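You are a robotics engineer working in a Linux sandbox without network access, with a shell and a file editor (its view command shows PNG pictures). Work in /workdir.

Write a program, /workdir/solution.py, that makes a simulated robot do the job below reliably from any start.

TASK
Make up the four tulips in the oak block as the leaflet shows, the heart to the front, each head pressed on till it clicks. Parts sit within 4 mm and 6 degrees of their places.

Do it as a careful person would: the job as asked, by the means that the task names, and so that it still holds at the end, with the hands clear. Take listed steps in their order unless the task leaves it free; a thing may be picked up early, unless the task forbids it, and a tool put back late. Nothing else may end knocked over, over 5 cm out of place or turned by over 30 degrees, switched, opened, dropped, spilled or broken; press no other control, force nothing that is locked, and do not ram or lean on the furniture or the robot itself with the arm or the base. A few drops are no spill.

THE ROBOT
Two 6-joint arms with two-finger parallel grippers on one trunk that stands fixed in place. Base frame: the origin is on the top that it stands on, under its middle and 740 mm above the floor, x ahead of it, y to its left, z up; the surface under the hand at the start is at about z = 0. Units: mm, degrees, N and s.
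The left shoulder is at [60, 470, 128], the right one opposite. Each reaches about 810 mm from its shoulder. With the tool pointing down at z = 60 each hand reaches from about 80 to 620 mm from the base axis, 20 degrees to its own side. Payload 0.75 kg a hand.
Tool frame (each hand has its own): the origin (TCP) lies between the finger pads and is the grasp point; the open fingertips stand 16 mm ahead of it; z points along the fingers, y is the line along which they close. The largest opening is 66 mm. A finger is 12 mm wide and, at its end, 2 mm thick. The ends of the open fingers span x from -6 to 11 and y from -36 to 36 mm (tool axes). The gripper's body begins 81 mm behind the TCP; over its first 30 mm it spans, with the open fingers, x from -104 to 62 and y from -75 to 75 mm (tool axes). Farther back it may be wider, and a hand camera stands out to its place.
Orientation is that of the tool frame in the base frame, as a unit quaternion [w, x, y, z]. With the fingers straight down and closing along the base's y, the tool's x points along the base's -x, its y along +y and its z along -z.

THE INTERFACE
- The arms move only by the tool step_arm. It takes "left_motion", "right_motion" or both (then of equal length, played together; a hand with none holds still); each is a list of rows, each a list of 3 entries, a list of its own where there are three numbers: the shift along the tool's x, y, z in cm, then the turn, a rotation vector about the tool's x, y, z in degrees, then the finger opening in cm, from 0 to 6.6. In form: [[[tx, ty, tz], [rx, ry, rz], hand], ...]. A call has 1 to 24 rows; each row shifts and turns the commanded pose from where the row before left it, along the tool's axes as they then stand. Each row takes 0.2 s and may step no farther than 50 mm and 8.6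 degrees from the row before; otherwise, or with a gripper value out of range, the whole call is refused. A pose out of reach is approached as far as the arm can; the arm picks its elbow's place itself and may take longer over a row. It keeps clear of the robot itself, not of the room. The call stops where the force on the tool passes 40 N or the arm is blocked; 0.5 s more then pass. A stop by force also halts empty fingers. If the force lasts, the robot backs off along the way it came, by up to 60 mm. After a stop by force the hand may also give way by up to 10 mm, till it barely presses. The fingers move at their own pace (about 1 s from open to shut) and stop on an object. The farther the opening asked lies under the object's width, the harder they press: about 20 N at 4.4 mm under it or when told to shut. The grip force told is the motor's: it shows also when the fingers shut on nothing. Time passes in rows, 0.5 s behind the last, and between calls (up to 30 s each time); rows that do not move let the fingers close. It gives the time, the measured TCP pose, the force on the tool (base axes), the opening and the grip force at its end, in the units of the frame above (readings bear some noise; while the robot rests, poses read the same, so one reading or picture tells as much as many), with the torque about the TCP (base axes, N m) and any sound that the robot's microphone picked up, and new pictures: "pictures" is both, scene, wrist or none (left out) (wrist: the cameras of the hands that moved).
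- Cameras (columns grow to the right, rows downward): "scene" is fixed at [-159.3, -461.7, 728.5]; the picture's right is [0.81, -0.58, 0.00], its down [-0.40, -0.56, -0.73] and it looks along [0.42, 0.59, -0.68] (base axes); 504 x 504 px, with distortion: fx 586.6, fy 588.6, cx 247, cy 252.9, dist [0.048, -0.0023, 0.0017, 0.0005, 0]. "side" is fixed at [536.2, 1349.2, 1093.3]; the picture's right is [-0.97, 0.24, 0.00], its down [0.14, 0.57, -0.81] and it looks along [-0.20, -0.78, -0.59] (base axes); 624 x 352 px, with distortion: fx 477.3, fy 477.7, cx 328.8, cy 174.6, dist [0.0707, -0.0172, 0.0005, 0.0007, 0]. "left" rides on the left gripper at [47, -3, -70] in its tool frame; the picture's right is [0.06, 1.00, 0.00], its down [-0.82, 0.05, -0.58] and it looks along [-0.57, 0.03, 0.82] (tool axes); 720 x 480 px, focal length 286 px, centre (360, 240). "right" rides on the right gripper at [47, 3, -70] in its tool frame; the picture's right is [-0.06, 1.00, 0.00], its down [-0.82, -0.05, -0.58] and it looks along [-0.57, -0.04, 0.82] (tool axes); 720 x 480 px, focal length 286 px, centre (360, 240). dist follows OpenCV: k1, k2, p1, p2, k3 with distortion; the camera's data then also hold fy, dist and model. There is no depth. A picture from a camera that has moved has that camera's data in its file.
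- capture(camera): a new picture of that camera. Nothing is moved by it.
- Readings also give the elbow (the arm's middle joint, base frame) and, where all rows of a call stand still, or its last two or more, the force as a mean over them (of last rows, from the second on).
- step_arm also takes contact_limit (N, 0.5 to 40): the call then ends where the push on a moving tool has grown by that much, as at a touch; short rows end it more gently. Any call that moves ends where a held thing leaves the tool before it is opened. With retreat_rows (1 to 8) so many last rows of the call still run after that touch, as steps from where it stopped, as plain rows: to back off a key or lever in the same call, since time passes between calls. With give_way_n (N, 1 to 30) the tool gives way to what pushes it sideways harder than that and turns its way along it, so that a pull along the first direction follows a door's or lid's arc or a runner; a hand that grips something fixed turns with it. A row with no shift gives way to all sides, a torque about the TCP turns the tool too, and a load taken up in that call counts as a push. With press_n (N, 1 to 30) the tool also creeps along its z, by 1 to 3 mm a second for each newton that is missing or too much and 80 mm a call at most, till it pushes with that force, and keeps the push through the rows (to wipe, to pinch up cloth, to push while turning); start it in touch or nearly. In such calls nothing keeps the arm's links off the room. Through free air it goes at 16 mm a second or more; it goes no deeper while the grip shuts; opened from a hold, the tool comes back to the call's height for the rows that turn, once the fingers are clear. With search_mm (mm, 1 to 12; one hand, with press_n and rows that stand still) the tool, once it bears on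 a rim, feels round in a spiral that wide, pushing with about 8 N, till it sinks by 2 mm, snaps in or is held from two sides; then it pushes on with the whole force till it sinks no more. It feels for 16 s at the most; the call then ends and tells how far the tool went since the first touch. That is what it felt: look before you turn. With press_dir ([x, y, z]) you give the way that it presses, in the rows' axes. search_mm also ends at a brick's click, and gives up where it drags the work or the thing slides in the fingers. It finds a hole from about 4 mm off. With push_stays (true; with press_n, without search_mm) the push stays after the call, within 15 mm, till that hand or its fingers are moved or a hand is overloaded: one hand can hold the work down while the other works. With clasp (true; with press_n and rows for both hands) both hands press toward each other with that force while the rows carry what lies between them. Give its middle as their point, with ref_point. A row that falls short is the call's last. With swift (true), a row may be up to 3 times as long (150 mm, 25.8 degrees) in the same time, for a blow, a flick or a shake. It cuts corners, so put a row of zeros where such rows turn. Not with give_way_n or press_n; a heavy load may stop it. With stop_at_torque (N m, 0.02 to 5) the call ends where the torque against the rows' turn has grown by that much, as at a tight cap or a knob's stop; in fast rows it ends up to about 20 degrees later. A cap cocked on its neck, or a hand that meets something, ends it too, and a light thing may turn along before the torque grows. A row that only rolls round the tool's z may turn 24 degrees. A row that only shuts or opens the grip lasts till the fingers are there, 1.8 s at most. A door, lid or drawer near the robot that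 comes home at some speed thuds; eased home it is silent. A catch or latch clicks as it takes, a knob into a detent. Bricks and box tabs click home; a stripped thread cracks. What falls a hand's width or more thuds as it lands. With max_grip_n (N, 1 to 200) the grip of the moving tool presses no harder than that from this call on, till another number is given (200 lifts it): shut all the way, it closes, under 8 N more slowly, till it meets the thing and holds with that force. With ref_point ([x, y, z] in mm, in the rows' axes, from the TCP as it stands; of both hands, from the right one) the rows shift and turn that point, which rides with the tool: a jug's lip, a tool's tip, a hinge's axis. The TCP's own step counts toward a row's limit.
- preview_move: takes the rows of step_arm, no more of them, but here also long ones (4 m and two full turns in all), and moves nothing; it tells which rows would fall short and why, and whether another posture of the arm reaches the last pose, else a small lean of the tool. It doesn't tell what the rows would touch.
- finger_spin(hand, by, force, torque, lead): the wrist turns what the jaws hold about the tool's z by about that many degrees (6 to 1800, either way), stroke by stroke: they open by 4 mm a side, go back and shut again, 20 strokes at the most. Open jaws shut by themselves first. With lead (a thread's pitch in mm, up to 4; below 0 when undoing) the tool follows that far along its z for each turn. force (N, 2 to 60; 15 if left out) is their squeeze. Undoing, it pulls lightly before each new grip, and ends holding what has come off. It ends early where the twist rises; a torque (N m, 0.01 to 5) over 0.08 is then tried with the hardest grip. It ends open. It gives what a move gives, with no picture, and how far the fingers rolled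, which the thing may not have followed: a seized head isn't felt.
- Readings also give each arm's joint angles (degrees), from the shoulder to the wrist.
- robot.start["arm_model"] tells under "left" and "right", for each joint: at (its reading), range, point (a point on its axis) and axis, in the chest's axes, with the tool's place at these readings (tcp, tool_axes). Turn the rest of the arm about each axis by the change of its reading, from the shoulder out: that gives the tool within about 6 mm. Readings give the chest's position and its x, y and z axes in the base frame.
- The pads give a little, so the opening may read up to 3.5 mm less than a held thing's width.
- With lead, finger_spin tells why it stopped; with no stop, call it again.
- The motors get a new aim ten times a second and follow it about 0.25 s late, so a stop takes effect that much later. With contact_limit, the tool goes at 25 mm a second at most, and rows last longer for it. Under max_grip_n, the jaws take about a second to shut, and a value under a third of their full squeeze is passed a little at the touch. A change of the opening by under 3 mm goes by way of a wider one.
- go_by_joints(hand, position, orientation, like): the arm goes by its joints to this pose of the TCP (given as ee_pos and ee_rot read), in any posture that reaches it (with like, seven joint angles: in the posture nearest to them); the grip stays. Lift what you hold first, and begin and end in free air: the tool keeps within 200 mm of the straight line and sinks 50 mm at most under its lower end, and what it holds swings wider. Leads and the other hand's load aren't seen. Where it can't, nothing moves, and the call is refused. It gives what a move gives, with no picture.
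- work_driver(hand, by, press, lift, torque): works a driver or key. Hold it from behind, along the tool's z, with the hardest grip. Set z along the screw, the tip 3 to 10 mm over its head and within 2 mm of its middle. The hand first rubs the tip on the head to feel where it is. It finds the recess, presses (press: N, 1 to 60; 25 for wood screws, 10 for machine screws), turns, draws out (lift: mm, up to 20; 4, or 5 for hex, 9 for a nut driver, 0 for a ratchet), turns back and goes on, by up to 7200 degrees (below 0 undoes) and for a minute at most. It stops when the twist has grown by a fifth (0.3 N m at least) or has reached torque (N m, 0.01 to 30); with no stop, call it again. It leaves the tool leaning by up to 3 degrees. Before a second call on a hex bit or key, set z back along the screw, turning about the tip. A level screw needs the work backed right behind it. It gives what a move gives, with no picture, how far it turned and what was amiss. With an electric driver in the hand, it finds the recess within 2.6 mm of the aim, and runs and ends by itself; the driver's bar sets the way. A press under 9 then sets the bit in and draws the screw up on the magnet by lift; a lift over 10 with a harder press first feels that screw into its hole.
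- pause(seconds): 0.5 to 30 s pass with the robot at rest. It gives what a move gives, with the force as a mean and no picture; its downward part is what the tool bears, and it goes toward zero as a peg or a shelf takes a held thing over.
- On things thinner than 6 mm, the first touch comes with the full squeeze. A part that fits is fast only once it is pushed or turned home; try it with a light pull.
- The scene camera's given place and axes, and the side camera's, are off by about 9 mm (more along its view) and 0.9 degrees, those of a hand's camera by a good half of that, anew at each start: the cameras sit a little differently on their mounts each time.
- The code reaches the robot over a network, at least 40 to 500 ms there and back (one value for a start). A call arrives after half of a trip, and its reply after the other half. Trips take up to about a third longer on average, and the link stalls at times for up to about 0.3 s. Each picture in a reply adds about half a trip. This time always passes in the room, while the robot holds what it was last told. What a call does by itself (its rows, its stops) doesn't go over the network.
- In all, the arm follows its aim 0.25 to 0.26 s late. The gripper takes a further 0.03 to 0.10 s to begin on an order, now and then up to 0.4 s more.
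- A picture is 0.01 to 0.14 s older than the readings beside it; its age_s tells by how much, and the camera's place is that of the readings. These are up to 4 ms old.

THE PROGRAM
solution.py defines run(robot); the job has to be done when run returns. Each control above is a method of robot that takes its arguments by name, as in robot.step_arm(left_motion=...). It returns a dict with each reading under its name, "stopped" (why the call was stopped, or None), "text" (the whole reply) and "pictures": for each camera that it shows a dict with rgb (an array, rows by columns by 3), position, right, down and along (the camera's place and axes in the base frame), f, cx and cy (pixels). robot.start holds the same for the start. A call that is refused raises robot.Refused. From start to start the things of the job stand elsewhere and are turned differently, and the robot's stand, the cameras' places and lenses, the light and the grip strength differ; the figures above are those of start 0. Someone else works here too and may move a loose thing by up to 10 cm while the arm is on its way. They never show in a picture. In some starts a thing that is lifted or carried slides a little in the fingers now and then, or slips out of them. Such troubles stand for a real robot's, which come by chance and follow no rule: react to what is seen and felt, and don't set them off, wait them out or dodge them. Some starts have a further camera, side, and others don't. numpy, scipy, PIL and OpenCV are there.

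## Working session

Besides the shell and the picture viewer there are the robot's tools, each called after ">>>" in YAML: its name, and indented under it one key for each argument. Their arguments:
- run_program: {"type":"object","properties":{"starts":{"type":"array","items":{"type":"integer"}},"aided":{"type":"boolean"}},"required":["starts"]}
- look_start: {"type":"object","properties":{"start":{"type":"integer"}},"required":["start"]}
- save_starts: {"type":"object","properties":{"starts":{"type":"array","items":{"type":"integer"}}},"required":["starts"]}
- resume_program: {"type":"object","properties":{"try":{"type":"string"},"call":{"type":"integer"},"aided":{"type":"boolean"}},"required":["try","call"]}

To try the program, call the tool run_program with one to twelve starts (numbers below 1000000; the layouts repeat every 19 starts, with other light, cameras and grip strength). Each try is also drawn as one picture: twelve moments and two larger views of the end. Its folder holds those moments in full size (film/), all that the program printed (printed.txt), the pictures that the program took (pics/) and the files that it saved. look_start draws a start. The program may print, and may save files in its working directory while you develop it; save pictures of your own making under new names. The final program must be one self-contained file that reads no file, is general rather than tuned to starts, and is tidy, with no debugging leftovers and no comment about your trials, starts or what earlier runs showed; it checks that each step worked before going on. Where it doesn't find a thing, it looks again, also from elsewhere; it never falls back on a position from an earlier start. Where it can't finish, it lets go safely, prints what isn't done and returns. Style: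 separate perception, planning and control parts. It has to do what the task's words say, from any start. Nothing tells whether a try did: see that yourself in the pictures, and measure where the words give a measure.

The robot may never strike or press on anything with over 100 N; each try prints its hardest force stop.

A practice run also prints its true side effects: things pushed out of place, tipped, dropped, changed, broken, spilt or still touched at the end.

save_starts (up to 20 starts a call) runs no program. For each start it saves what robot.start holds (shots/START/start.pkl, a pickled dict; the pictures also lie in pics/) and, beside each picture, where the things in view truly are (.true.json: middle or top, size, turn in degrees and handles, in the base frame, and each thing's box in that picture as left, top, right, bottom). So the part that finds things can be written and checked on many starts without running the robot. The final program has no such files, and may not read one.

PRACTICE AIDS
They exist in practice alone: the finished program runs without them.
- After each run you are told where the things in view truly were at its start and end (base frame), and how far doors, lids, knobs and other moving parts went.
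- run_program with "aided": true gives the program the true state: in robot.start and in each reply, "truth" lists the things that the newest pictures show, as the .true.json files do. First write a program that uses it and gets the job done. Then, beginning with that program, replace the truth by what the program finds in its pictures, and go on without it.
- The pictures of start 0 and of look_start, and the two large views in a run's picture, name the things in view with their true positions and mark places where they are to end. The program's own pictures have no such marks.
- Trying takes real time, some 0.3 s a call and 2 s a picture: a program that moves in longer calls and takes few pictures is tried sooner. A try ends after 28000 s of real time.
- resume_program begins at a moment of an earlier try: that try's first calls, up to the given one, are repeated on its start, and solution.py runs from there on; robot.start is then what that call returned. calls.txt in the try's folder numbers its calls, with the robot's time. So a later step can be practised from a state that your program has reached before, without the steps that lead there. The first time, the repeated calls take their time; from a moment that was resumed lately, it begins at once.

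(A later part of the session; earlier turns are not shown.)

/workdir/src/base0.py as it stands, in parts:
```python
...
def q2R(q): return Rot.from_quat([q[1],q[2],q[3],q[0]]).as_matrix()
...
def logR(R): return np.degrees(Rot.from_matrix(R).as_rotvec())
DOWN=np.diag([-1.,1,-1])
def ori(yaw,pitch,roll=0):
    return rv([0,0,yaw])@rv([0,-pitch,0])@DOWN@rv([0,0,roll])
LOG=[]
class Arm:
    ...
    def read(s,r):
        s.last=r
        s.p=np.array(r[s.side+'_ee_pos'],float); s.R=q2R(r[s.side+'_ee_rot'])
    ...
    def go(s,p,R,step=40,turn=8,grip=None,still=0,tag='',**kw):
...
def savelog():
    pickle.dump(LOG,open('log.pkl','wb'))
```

View /workdir/runs/005_start0/film.png

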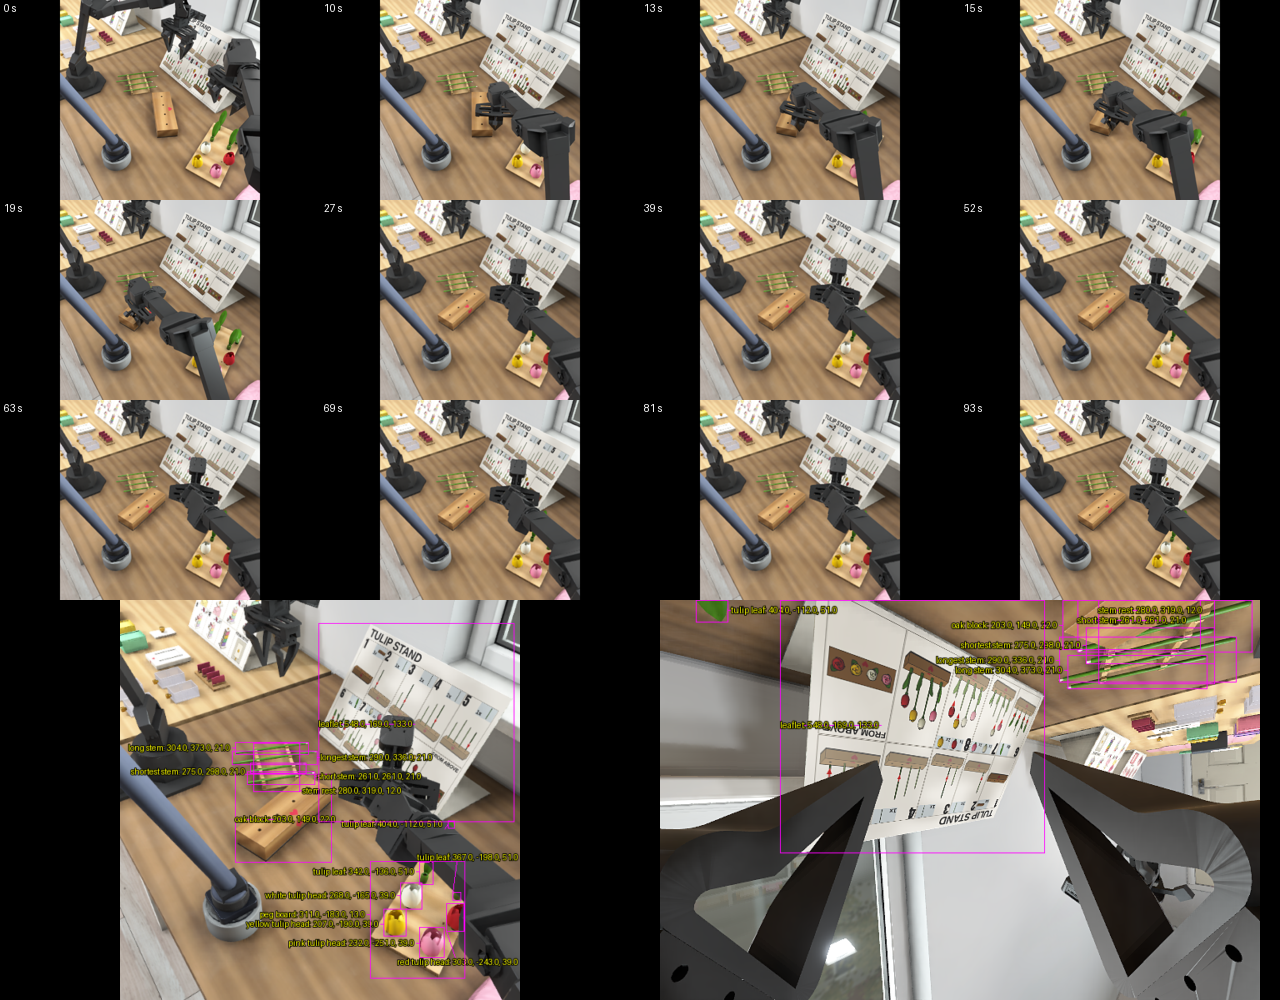

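```bash
cd /workdir; cat > src/kin0.py <<'E'
UP=math.hypot(300,59.55); OFF=math.atan2(59.55,300); FORE=300.; HAND=200.
LIM=np.array([[-175,175],[-104,70],[2,178],[-175,175],[-105,126],[-175,175.]])
def Rz(a): c,s=math.cos(a),math.sin(a); return np.array([[c,-s,0],[s,c,0],[0,0,1.]])
def Ry(a): c,s=math.cos(a),math.sin(a); return np.array([[c,0,s],[0,1,0],[-s,0,c]])
def Rx(a): c,s=math.cos(a),math.sin(a); return np.array([[1,0,0],[0,c,-s],[0,s,c]])
def shoulder(side): return np.array([60,470. if side=='left' else -470.,127.8])
def fk(side,q,full=False):
    m=-1 if side=='left' else 1
    a=np.radians(q); S=shoulder(side)
    R1=Rz(m*a[0]); R2=R1@Ry(a[1]); E=S+R2@np.array([59.55,0,300]); R3=R2@Ry(a[2]); W=E+R3[:,2]*FORE
    R4=R3@Rz(m*a[3]); R5=R4@Ry(a[4]); R6=R5@Rz(m*a[5]); P=W+R6[:,2]*HAND
    if full: return P,R6,[S,S,E,W,W,W],[m*R1[:,2],R2[:,1],R3[:,1],m*R4[:,2],R5[:,1],m*R6[:,2]]
    return P,R6
def ik(side,p,R,like=None):
    m=-1 if side=='left' else 1
    W=np.asarray(p,float)-R[:,2]*HAND-shoulder(side)
    q1=math.atan2(W[1],W[0]); r=math.hypot(W[0],W[1]); d=math.hypot(r,W[2])
    c=(d*d-UP*UP-FORE*FORE)/(2*UP*FORE)
    if abs(c)>1: return None
    e=math.acos(c); u=math.atan2(r,W[2])-math.atan2(FORE*math.sin(e),UP+FORE*c)
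    q2=u-OFF; q3=e+OFF
    M=(Rz(q1)@Ry(q2+q3)).T@R
    q5=math.acos(np.clip(M[2,2],-1,1)); q4=math.atan2(M[1,2],M[0,2]); q6=math.atan2(M[2,1],-M[2,0])
    A=np.degrees([m*q1,q2,q3,m*q4,q5,m*q6]); B=A.copy(); B[3]+=180; B[4]*=-1; B[5]+=180
    B=(B+180)%360-180
    if like is not None and np.abs(B-like).sum()<np.abs(A-like).sum(): return B
    return A
def q6(r,side):
    q=r[side+'_joint angles']; return np.array(q[:2]+q[3:])
E
cat > tmp/a1.py <<'E'
exec(open('src/base0.py').read()); exec(open('src/kin0.py').read())
for run in ['004_start0','005_start0']:
  L=pickle.load(open(f'runs/{run}/log.pkl','rb'))
  for r in L:
    if 'side' not in r: continue
    s=r['side']; q=q6(r,s); p,R=fk(s,q); pm=np.array(r[s+'_ee_pos']); Rm=q2R(r[s+'_ee_rot'])
    qc=ik(s,r['cp'],r['cR'],q); qm=ik(s,pm,Rm,q)
    P,_,pts,ax=fk(s,q,True)
    F=np.array(r[s+'_force']);T=np.array(r[s+'_wrist_torque'])
    tau=np.array([a@(np.cross((P-o)/1000,F)+T) for o,a in zip(pts,ax)])
    if run[2]=='4': print(s,p-pm,logR(R@Rm.T),qm-q,'cmd-q',qc-qm,'tau',tau)
    else: print(r['tag'],qm,'cmd-q',qc-qm,'tau',tau)
E
python3 tmp/a1.py
```

```text
left [ 0.18  0.14 -0.88] [ 0.12  0.09 -0.14] [ 0.02 -0.08 -0.08  0.04  0.02  0.16] cmd-q [ 0.09 -0.7   0.06 -0.14 -0.01 -0.15] tau [ 0.1  -0.06 -3.11  0.06 -1.82  0.05]
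right [-0.1  -0.36 -0.38] [ 0.01  0.03 -0.01] [ 0.04  0.04 -0.13 -0.03  0.08  0.03] cmd-q [-0.16  0.53  1.01  0.03 -0.73 -0.05] tau [-0.05 -1.59 -1.5  -0.06 -0.1  -0.  ]
right [-0.04  0.28 -0.37] [-0.08  0.06  0.07] [-0.04 -0.11  0.11  0.02 -0.09  0.03] cmd-q [-0.01  0.63 -0.47 -0.12  0.25  0.12] tau [-0.02  1.34  3.74 -0.08  2.23 -0.02]
right [-0.25 -0.13 -0.99] [-0.05  0.16  0.03] [ 0.02 -0.11 -0.03 -0.06 -0.02  0.07] cmd-q [ 0.05 -2.24  1.18 -0.14 -0.59  0.2 ] tau [ 0.33 -0.5  -4.21  0.06 -2.82 -0.04]
right [ 0.25  0.01 -0.38] [-0.01 -0.03  0.02] [ 0.02 -0.06 -0.01 -0.02  0.07  0.08] cmd-q [-0.33 -1.2   0.25  0.57 -0.   -0.86] tau [-0.    0.4  -3.02  0.22 -1.74 -0.05]
right [ 0.52  0.11 -0.11] [-0.03 -0.04 -0.1 ] [-0.03 -0.05  0.06 -0.02  0.13 -0.04] cmd-q [-0.68  1.38  0.61  0.21 -0.15 -0.85] tau [ 0.96 -4.2  -1.7   0.57  1.24  0.06]
right [0.06 0.17 0.12] [ 0.06 -0.04  0.03] [ 0.   -0.01 -0.   -0.11 -0.    0.12] cmd-q [-0.19 -1.38 -0.53 -0.99  0.34  0.57] tau [ 0.11  2.77  2.14 -0.54 -0.25  0.03]
right [-0.1   0.25 -0.72] [-0.14  0.05 -0.03] [-0.14 -0.03 -0.03  0.04  0.21 -0.05] cmd-q [-0.38 -0.99  0.43 -0.21  0.15 -0.04] tau [-1.55  0.9  -2.22  0.65 -1.83 -0.03]
right [ 0.7  -0.15 -0.55] [-0.05 -0.05 -0.07] [ 0.02 -0.17  0.05 -0.15  0.06  0.22] cmd-q [ 0.2   1.52  0.02  0.43 -0.43 -0.62] tau [-0.24 -1.24 -1.54  0.42  0.52 -0.08]
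right [-0.17 -0.02 -0.46] [ 0.01 -0.1   0.05] [ 0.02 -0.11 -0.08 -0.17 -0.04  0.36] cmd-q [-0.67 -0.01  0.18 -0.37  0.29 -0.89] tau [-1.16  1.13 -1.29  0.57 -1.55  0.05]
right [ 0.29 -0.19 -0.26] [-0.09  0.08  0.04] [ 0.08 -0.1   0.07 -0.06 -0.08  0.17] cmd-q [ 0.1   0.94 -0.72 -0.19  0.62 -0.02] tau [-0.4   0.45  3.02 -0.02  1.48 -0.01]
right [-0.23 -0.   -0.47] [-0.06  0.09  0.06] [-0.01 -0.07 -0.01 -0.03 -0.03  0.06] cmd-q [ 0.11  1.01 -0.68  0.33  0.38  0.34] tau [ 0.1   0.57  3.17  0.02  1.69 -0.02]
right [-0.41  0.1  -0.27] [0.01 0.05 0.11] [-0.03  0.02 -0.08 -0.04  0.04  0.08] cmd-q [ 0.26  0.84 -0.89  0.04  0.37  0.15] tau [-0.19  0.57  3.14 -0.18  1.88 -0.01]
left [ 0.14 -0.   -0.48] [ 0.01  0.11 -0.09] [ 0.04 -0.12  0.03 -0.05 -0.01  0.15] cmd-q [-0.09  0.83  0.29 -0.35 -0.02 -0.1 ] tau [ 0.57 -1.19 -1.5   0.24 -0.05 -0.04]
left [-0.14 -0.04 -0.38] [-0.07  0.04 -0.09] [ 0.03 -0.02 -0.06 -0.09  0.07  0.16] cmd-q [-0.07  1.   -0.77 -0.41 -0.22 -0.  ] tau [ 0.15  0.91  3.48 -0.03  2.07 -0.04]
left [-0.28  0.46 -0.65] [-0.03  0.1   0.05] [ 0.12 -0.03 -0.12 -0.09  0.08  0.12] cmd-q [ 0.5  -0.74  0.39 -0.41  0.12  0.7 ] tau [-0.15 -0.25 -3.13 -0.13 -1.57 -0.02]
left [ 0.25  0.12 -0.3 ] [ 0.   -0.06  0.  ] [ 0.01  0.   -0.06  0.05  0.09  0.  ] cmd-q [ 0.21  1.16 -1.27 -0.05  0.78  0.22] tau [-0.34  0.77  3.42 -0.21  1.82 -0.03]
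left [ 0.02  0.41 -0.48] [ 0.06  0.06 -0.1 ] [ 0.04 -0.03 -0.06 -0.02 -0.    0.15] cmd-q [ 0.28  0.98  0.37  0.02 -0.36  0.27] tau [ 0.01 -1.76 -1.78  0.   -0.22 -0.01]
left [ 0.03 -0.14 -0.38] [ 0.05 -0.03  0.02] [-0.04 -0.04 -0.01  0.05  0.08 -0.03] cmd-q [-0.15 -0.47 -0.69 -0.02  0.4   0.13] tau [ 0.46  1.83  2.52 -0.66  0.51 -0.05]
left [-0.03 -0.35 -0.23] [ 0.03  0.02 -0.03] [-0.03 -0.08  0.07  0.05 -0.01 -0.06] cmd-q [ 0.32  1.17 -0.8   0.9  -0.23 -0.16] tau [ 0.58 -0.16  2.45 -0.59  1.08 -0.02]
right [ 0.36 -0.2  -0.46] [ 0.02 -0.03  0.08] [ 0.05  0.01 -0.1   0.02  0.13  0.12] cmd-q [ 0.12  0.6  -0.29  0.28 -0.15 -0.56] tau [ 0.04 -0.16  1.61 -0.01  1.46  0.04]
right [-0.21  0.16 -0.4 ] [-0.05 -0.06  0.1 ] [-0.07 -0.03 -0.04  0.07  0.05  0.02] cmd-q [ 0.13  0.54 -0.35  0.23  0.23 -0.05] tau [-0.17 -0.09  1.33 -0.06  0.91  0.01]
right [ 0.14 -0.04 -0.53] [ 0.02  0.1  -0.01] [ 0.06 -0.04 -0.04 -0.1   0.05  0.06] cmd-q [-0.1   0.45 -0.25  0.4   0.03  0.2 ] tau [-0.42 -0.04  0.92 -0.12  0.9  -0.03]
right [ 0.22  0.06 -0.33] [-0.01 -0.07  0.05] [-0.01 -0.02 -0.03  0.06  0.08  0.03] cmd-q [-0.03  0.43 -0.26  0.24  0.1  -0.17] tau [ 0.08 -0.38  0.38  0.1   0.7  -0.03]
right [ 0.12 -0.14 -0.13] [-0.01 -0.07  0.05] [-0.    0.03 -0.07  0.06  0.06  0.04] cmd-q [-0.03  0.38 -0.23  0.24  0.12 -0.17] tau [-0.24 -0.61  0.44 -0.12  0.85 -0.03]
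 [ 30.06 -14.4   97.85   0.43  96.83  30.11] cmd-q [ 0.2  -0.55  0.01 -0.43  0.25  0.15] tau [ 0.06  0.   -2.88  0.01 -1.7   0.06]
 [64.31 23.78 71.1  -0.13 84.93  2.73] cmd-q [ 0.23  0.43 -0.14  0.13 -0.09 -0.18] tau [-0.35 -0.57  0.43 -0.08  0.84  0.01]
 [64.4  29.99 83.3  -0.24 65.76  2.74] cmd-q [ 0.15  0.4   0.82  0.24 -0.27 -0.19] tau [-0.49 -1.96 -1.48 -0.09 -0.09  0.03]
 [65.33 30.16 83.34 -1.1  65.66  4.28] cmd-q [ 1.37  0.43  0.43  1.1  -0.02  0.42] tau [-3.45 -3.97 -2.94 -1.18 -0.54 -0.1 ]
 [67.77 29.86 83.9  -1.74 65.51 17.04] cmd-q [ 1.98  0.36  0.51  1.74 -0.15  0.71] tau [-5.75 -5.79 -5.64 -2.05 -1.52 -0.14]
 [71.66 30.02 83.39 -1.39 66.15 30.63] cmd-q [ 1.11  0.85 -0.12  1.39 -0.3   0.14] tau [-2.84 -1.28  2.92 -1.01  2.68 -0.11]
 [74.49 31.51 80.79 -1.3  67.25 42.93] cmd-q [ 1.08  1.04 -0.46  1.3  -0.13  0.64] tau [-2.94 -1.22  4.5  -0.99  3.75 -0.13]
 [77.18 34.42 75.74 -1.19 70.11 55.44] cmd-q [ 0.83  0.81 -0.17  1.19 -0.9   0.57] tau [-2.41 -1.86  4.46 -0.75  4.11 -0.15]
 [79.56 38.1  69.23 -0.91 72.77 67.43] cmd-q [ 0.42  0.82 -0.33  0.91 -0.59  0.55] tau [-1.07 -0.83  5.19 -0.32  4.47 -0.14]
 [81.32 42.82 60.59 -0.72 76.59 78.85] cmd-q [ 0.12  0.93 -0.6   0.72 -0.33  0.59] tau [-0.63 -0.31  5.1  -0.22  4.54 -0.19]
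 [81.19 42.65 65.37 -0.8  73.71 79.02] cmd-q [-0.04 -2.28  0.88  0.8  -0.32  0.13] tau [-0.02 -0.86 -4.67 -0.15 -3.49 -0.08]
 [ 81.28  39.73  34.56  -0.7  105.6   79.37] cmd-q [-0.13  0.16  0.05  0.7  -0.09 -0.22] tau [-0.3   2.21  4.09 -0.11  3.53  0.  ]
 [ 68.03  -0.13 113.42 -52.31  24.36  63.61] cmd-q [-0.23 -1.45  0.61 -0.41 -0.85  0.24] tau [ 0.84  0.66 -2.7  -0.27 -1.28  0.01]
0 1 [ 67.91  -0.22 113.66 -53.28  23.99  64.12] cmd-q [-0.28 -1.29  0.3   0.73 -0.59 -0.51] tau [ 0.8   0.94 -2.12 -0.17 -0.99  0.04]
0 2 [ 67.68  -0.26 113.69 -53.06  23.82  63.77] cmd-q [-0.21 -1.18  0.19  0.68 -0.53 -0.42] tau [ 1.1   1.88 -0.13  0.09 -0.54 -0.  ]
0 3 [ 67.48  -0.25 113.68 -52.89  23.67  63.49] cmd-q [-0.17 -1.12  0.12  0.68 -0.5  -0.4 ] tau [ 1.23  1.15 -0.57 -0.01 -0.59 -0.04]
0 4 [ 67.46  -0.28 113.67 -52.8   23.68  63.39] cmd-q [-0.3  -1.03  0.05  0.77 -0.61 -0.55] tau [ 0.46  1.26 -0.59 -0.09 -0.41 -0.06]
0 5 [ 67.13  -0.33 113.69 -52.69  23.36  63.12] cmd-q [-0.14 -0.9  -0.06  0.84 -0.4  -0.54] tau [ 0.45  1.52  0.23  0.02 -0.11 -0.04]
0 6 [ 66.95  -0.36 113.71 -52.25  23.23  62.62] cmd-q [-0.11 -0.8  -0.16  0.58 -0.38 -0.31] tau [ 0.2   1.64  1.16  0.1   0.28 -0.07]
0 7 [ 67.06  -0.35 113.68 -52.69  23.45  63.11] cmd-q [-0.38 -0.74 -0.22  1.2  -0.71 -1.06] tau [ 0.13  1.23  0.52  0.04  0.11 -0.03]
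0 8 [ 66.75  -0.37 113.62 -51.88  23.16  62.14] cmd-q [-0.24 -0.65 -0.24  0.58 -0.52 -0.35] tau [ 0.37  1.63  1.71  0.2   0.44 -0.06]
0 7 [ 66.84  -0.36 113.56 -52.25  23.27  62.59] cmd-q [-0.16 -0.74 -0.1   0.75 -0.52 -0.53] tau [ 0.43  0.79  0.09  0.1  -0.04  0.05]
0 6 [ 66.8   -0.4  113.55 -52.09  23.17  62.45] cmd-q [ 0.04 -0.77 -0.    0.42 -0.32 -0.13] tau [-0.1   1.04  0.74  0.17  0.15  0.07]
0 5 [ 66.97  -0.44 113.53 -52.23  23.36  62.76] cmd-q [ 0.03 -0.79  0.1   0.38 -0.4  -0.18] tau [-0.21  0.73 -0.14  0.03 -0.27  0.05]
0 4 [ 67.11  -0.44 113.47 -51.87  23.38  62.46] cmd-q [ 0.04 -0.86  0.25 -0.16 -0.32  0.37] tau [-0.33  1.14 -0.53 -0.05 -0.48  0.04]
0 3 [ 67.21  -0.47 113.57 -52.43  23.36  63.  ] cmd-q [ 0.1  -0.9   0.23  0.22 -0.19  0.1 ] tau [-0.07  1.02 -0.79 -0.06 -0.62  0.03]
0 2 [ 67.57  -0.52 113.62 -53.01  23.62  63.72] cmd-q [-0.1  -0.92  0.25  0.63 -0.33 -0.37] tau [-0.3   0.37 -2.1  -0.25 -0.92  0.06]
0 1 [ 67.68  -0.54 113.57 -53.07  23.67  63.96] cmd-q [-0.05 -0.97  0.39  0.52 -0.28 -0.36] tau [ 0.14  0.65 -2.29 -0.24 -1.14  0.04]
0 0 [ 67.89  -0.53 113.61 -53.25  23.86  64.12] cmd-q [-0.09 -1.05  0.43  0.53 -0.36 -0.26] tau [ 0.01  0.91 -1.56 -0.12 -0.92  0.07]
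0 -1 [ 67.96  -0.61 113.72 -53.43  23.76  64.34] cmd-q [-0.   -1.03  0.4   0.54 -0.14 -0.23] tau [ 0.03  0.78 -1.74 -0.17 -0.97  0.05]
0 -2 [ 67.97  -0.64 113.75 -53.45  23.76  64.36] cmd-q [ 0.15 -1.07  0.45  0.39 -0.03 -0.  ] tau [-0.14  0.89 -1.87 -0.18 -0.95  0.08]
0 -3 [ 68.17  -0.62 113.81 -53.43  24.01  64.5 ] cmd-q [ 0.11 -1.15  0.46  0.21 -0.17  0.1 ] tau [-0.28  0.72 -2.37 -0.3  -1.1   0.04]
0 -4 [ 68.33  -0.64 113.96 -53.8   24.05  64.97] cmd-q [ 0.11 -1.2   0.39  0.42 -0.1  -0.12] tau [ 0.12  0.77 -2.42 -0.21 -1.26  0.1 ]
0 -2 [ 68.29  -0.66 113.99 -53.7   23.98  64.77] cmd-q [-0.17 -1.05  0.2   0.64 -0.25 -0.41] tau [ 0.78  1.17 -0.99 -0.14 -0.83 -0.06]
0 0 [ 67.97  -0.68 114.08 -53.57  23.91  64.39] cmd-q [-0.18 -0.89 -0.04  0.85 -0.4  -0.53] tau [ 0.61  1.5   0.76  0.11 -0.03 -0.04]
1 1 [ 67.94  -0.71 114.1  -53.62  23.82  64.55] cmd-q [-0.08 -0.7  -0.26  0.89 -0.25 -0.67] tau [-0.24  1.7   0.73  0.07  0.18 -0.  ]
1 2 [ 67.96  -0.69 114.   -53.48  23.88  64.41] cmd-q [-0.03 -0.56 -0.35  0.75 -0.24 -0.49] tau [-0.05  1.53  2.11  0.28  0.52 -0.01]
1 3 [ 67.99  -0.74 113.72 -53.16  24.    64.06] cmd-q [-0.   -0.34 -0.27  0.43 -0.29 -0.11] tau [-0.19  1.6   2.57  0.28  0.67 -0.05]
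1 4 [ 67.99  -0.72 113.63 -53.04  24.04  63.93] cmd-q [ 0.06 -0.2  -0.38  0.31 -0.26  0.05] tau [-0.76  0.85  1.45  0.17  0.58  0.03]
1 5 [ 68.05  -0.76 113.38 -53.21  24.04  64.14] cmd-q [ 0.07  0.   -0.32  0.49 -0.2  -0.14] tau [-0.94  0.88  2.59  0.19  0.92 -0.07]
1 6 [ 68.16  -0.74 113.18 -53.41  24.12  64.41] cmd-q [ 0.02  0.15 -0.32  0.69 -0.21 -0.39] tau [-0.62  1.19  3.09  0.3   0.95 -0.06]
1 7 [ 68.24  -0.74 113.19 -53.82  24.1   64.95] cmd-q [ 0.01  0.31 -0.53  1.1  -0.12 -0.91] tau [-1.57  0.24  2.6   0.27  1.31  0.07]
1 8 [ 68.32  -0.71 113.01 -53.62  24.25  64.77] cmd-q [-0.01  0.45 -0.55  0.91 -0.21 -0.71] tau [-0.82  0.25  2.51  0.28  0.96  0.01]
1 7 [ 68.33  -0.7  112.98 -53.59  24.27  64.74] cmd-q [-0.08  0.27 -0.32  0.87 -0.29 -0.69] tau [-0.32  0.36  2.    0.15  0.63 -0.08]
1 6 [ 68.33  -0.69 112.93 -53.43  24.25  64.49] cmd-q [-0.14  0.1  -0.07  0.7  -0.34 -0.47] tau [-0.12 -0.1   1.66  0.17  0.62 -0.04]
1 5 [ 68.3   -0.68 112.9  -53.36  24.24  64.4 ] cmd-q [-0.18 -0.07  0.15  0.64 -0.4  -0.4 ] tau [ 0.12 -0.75 -0.88 -0.04 -0.12  0.06]
1 4 [ 68.32  -0.66 112.86 -53.35  24.38  64.35] cmd-q [-0.26 -0.25  0.39  0.62 -0.6  -0.37] tau [ 0.61 -0.69 -1.81 -0.09 -0.59  0.09]
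1 3 [ 68.07  -0.69 113.09 -53.16  24.03  64.02] cmd-q [-0.07 -0.39  0.36  0.43 -0.33 -0.07] tau [ 0.92 -0.63 -2.2  -0.13 -0.79  0.07]
1 2 [ 68.05  -0.7  113.17 -53.26  23.99  64.13] cmd-q [-0.13 -0.55  0.48  0.53 -0.35 -0.21] tau [ 0.62  0.19 -1.74 -0.22 -0.75 -0.04]
1 1 [ 68.07  -0.7  113.38 -53.35  24.01  64.3 ] cmd-q [-0.21 -0.72  0.46  0.62 -0.44 -0.41] tau [ 0.59  0.01 -2.16 -0.19 -0.86  0.05]
1 0 [ 68.    -0.74 113.53 -53.15  23.97  63.99] cmd-q [-0.2  -0.84  0.5   0.43 -0.46 -0.13] tau [ 0.98  0.44 -2.13 -0.15 -1.07  0.03]
1 -1 [ 68.01  -0.72 113.73 -53.25  24.1   64.12] cmd-q [-0.28 -1.03  0.5   0.53 -0.66 -0.29] tau [ 1.13  0.5  -2.35 -0.2  -1.14  0.01]
1 -2 [ 67.96  -0.79 113.9  -53.04  24.05  63.99] cmd-q [-0.3  -1.12  0.53  0.33 -0.67 -0.2 ] tau [ 1.2   0.78 -2.29 -0.22 -1.2  -0.02]
1 -3 [ 67.84  -0.84 114.41 -53.09  23.73  63.91] cmd-q [-0.25 -1.23  0.21  0.38 -0.42 -0.15] tau [ 0.96  1.03 -2.53 -0.19 -1.21  0.05]
1 -4 [ 67.83  -0.87 114.46 -53.12  23.7   63.94] cmd-q [-0.3  -1.37  0.35  0.43 -0.46 -0.23] tau [ 1.19  1.08 -2.18 -0.1  -1.19  0.06]
1 -2 [ 67.82  -0.89 114.47 -53.09  23.71  63.9 ] cmd-q [-0.16 -1.01 -0.04  0.38 -0.33 -0.11] tau [ 0.02  1.39 -0.31  0.05 -0.31  0.08]
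1 0 [ 67.86  -0.92 114.48 -53.33  23.74  64.12] cmd-q [-0.06 -0.65 -0.44  0.61 -0.23 -0.26] tau [-0.36  1.68  2.34  0.27  0.59 -0.02]
2 1 [ 67.88  -0.91 114.37 -53.19  23.8   63.97] cmd-q [-0.08 -0.74 -0.46  0.82 -0.18 -0.5 ] tau [-0.36  2.16  2.49  0.27  0.64 -0.03]
2 2 [ 67.82  -0.93 114.08 -52.3   23.86  63.09] cmd-q [-0.02 -0.79 -0.29  0.27 -0.12  0.01] tau [-0.15  2.4   2.51  0.25  0.39 -0.07]
2 3 [ 67.84  -0.98 114.13 -52.75  23.86  63.55] cmd-q [-0.04 -0.82 -0.45  1.07 -0.   -0.83] tau [-0.13  1.97  1.91  0.21  0.23 -0.04]
2 4 [ 67.97  -0.97 114.02 -52.7   24.2   63.64] cmd-q [-0.17 -0.89 -0.47  1.36 -0.21 -1.29] tau [-0.3   2.55  2.61  0.25  0.46 -0.08]
2 5 [ 67.9   -1.   113.93 -52.09  24.2   62.92] cmd-q [-0.11 -0.93 -0.49  1.09 -0.09 -0.94] tau [-0.06  2.3   2.25  0.25  0.29 -0.05]
2 6 [ 67.9   -1.02 113.75 -51.3   24.26  61.97] cmd-q [-0.11 -0.98 -0.44  0.63 -0.04 -0.35] tau [-0.25  2.14  2.12  0.17  0.33 -0.09]
2 7 [ 67.94  -1.03 113.44 -51.15  24.5   61.83] cmd-q [-0.15 -1.05 -0.26  0.81 -0.16 -0.58] tau [-0.35  2.62  2.52  0.29  0.41 -0.03]
2 8 [ 68.02  -1.   113.31 -51.08  24.8   61.87] cmd-q [-0.23 -1.15 -0.25  1.07 -0.33 -0.97] tau [ 0.13  1.84  1.26  0.13 -0.08 -0.06]
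2 7 [ 67.9   -1.08 113.41 -50.95  24.53  61.59] cmd-q [-0.1  -0.99 -0.22  0.61 -0.18 -0.34] tau [ 0.2   2.29  1.18  0.15 -0.17 -0.05]
2 6 [ 67.92  -1.1  113.38 -51.14  24.56  61.75] cmd-q [-0.13 -0.91 -0.07  0.47 -0.34 -0.14] tau [ 0.31  1.11 -0.34  0.04 -0.46  0.05]
2 5 [ 67.98  -1.12 113.42 -51.99  24.6   62.67] cmd-q [-0.18 -0.82  0.01  0.99 -0.5  -0.7 ] tau [ 0.23  0.13 -1.42 -0.08 -0.46  0.07]
2 4 [ 67.98  -1.07 113.29 -51.94  24.59  62.74] cmd-q [-0.19 -0.8   0.26  0.6  -0.61 -0.4 ] tau [ 0.45  0.18 -1.73 -0.13 -0.66  0.05]
2 3 [ 67.98  -1.07 113.29 -51.94  24.59  62.74] cmd-q [-0.19 -0.73  0.38  0.26 -0.73 -0.02] tau [ 0.46  0.41 -1.52 -0.11 -0.62  0.03]
2 2 [ 68.    -1.09 113.47 -52.77  24.42  63.66] cmd-q [-0.2  -0.63  0.33  0.75 -0.68 -0.57] tau [ 0.44  0.02 -2.49 -0.2  -0.89  0.09]
2 1 [ 67.95  -1.12 113.48 -52.68  24.22  63.46] cmd-q [-0.16 -0.53  0.44  0.31 -0.6   0.01] tau [ 0.34 -0.54 -1.85 -0.16 -0.52  0.06]
2 0 [ 68.01  -1.1  113.5  -53.14  24.27  64.  ] cmd-q [-0.21 -0.48  0.54  0.42 -0.76 -0.14] tau [ 0.52 -0.38 -1.79 -0.12 -0.58  0.06]
2 -1 [ 67.96  -1.19 113.7  -53.94  23.84  64.91] cmd-q [-0.16 -0.31  0.45  0.87 -0.46 -0.66] tau [ 0.37 -0.39 -1.94 -0.18 -0.56  0.05]
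2 -2 [ 67.88  -1.2  113.69 -53.49  23.78  64.37] cmd-q [-0.09 -0.23  0.59  0.05 -0.5   0.27] tau [ 0.94 -1.11 -2.31 -0.14 -0.78  0.07]
2 -3 [ 67.91  -1.17 113.65 -53.58  23.83  64.55] cmd-q [-0.11 -0.18  0.74 -0.22 -0.68  0.48] tau [ 0.73 -1.14 -2.05 -0.16 -0.58  0.04]
2 -4 [ 67.85  -1.19 113.98 -54.11  23.61  65.11] cmd-q [-0.06 -0.08  0.53 -0.05 -0.56  0.32] tau [ 0.72 -0.66 -1.84 -0.12 -0.57  0.06]
2 -2 [ 67.92  -1.18 113.96 -53.81  23.73  64.75] cmd-q [-0.12 -0.25  0.32  0.37 -0.46 -0.11] tau [ 0.17  0.47 -0.05 -0.06 -0.08 -0.06]
2 0 [ 67.91  -1.19 114.01 -53.53  23.68  64.42] cmd-q [-0.11 -0.38  0.03  0.8  -0.17 -0.56] tau [-0.04  0.36  0.12 -0.04 -0.13 -0.05]
```

```bash
cd /workdir; sed -i 's/127.8\]/128.1]/' src/kin0.py; cat > src/e4.py <<'E'
def blk(r):
    for t in r.get('truth',[]):
        if t['name']=='oak block': return t
def look_pose(target,yaw,pitch,dist,roll=0):
    R=ori(yaw,pitch,roll); a=math.radians(10)
    return np.array(target,float)-R@(np.array([47,0,-70.])+dist*np.array([-math.sin(a),0,math.cos(a)])),R
def run(robot):
    A={s:Arm(robot,s) for s in('left','right')}
    b=blk(robot.start); c=np.array(b['centre']); c[2]=44
    LOG.append(dict(robot.start))
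    for side,m in(('right',1),('left',-1)):
        other=A['left' if m==1 else 'right']; a=A[side]
        other.go([300,m*380,280],DOWN)
        for yaw,pitch,dist,roll in [(0,0,300,0),(0,0,220,0),(40,0,220,0),(80,0,220,0),(120,0,220,0),(150,0,250,0),(100,20,250,0),(100,40,260,0),(100,60,300,0),(70,60,300,0),(70,40,240,0),(70,20,220,0),(40,20,220,0),(40,40,240,0),(40,60,300,0),(40,50,330,0),(10,50,280,0),(10,30,240,0),(10,10,220,0),(-30,0,220,0),(0,-15,260,0),(50,-20,260,0),(50,30,260,40),(50,30,260,-40),(0,0,300,0)]:
            p,R=look_pose(c,m*yaw,pitch,dist,roll)
            q=ik(side,p,R)
            if q is None or (q<LIM[:,0]+3).any() or (q>LIM[:,1]-3).any(): print('skip',yaw,pitch,q); continue
            a.go(p,R,pictures='wrist',tag=f'{yaw} {pitch}')
    savelog()
E
cat src/base0.py src/kin0.py src/e4.py > solution.py
```

```text
(no output)
```

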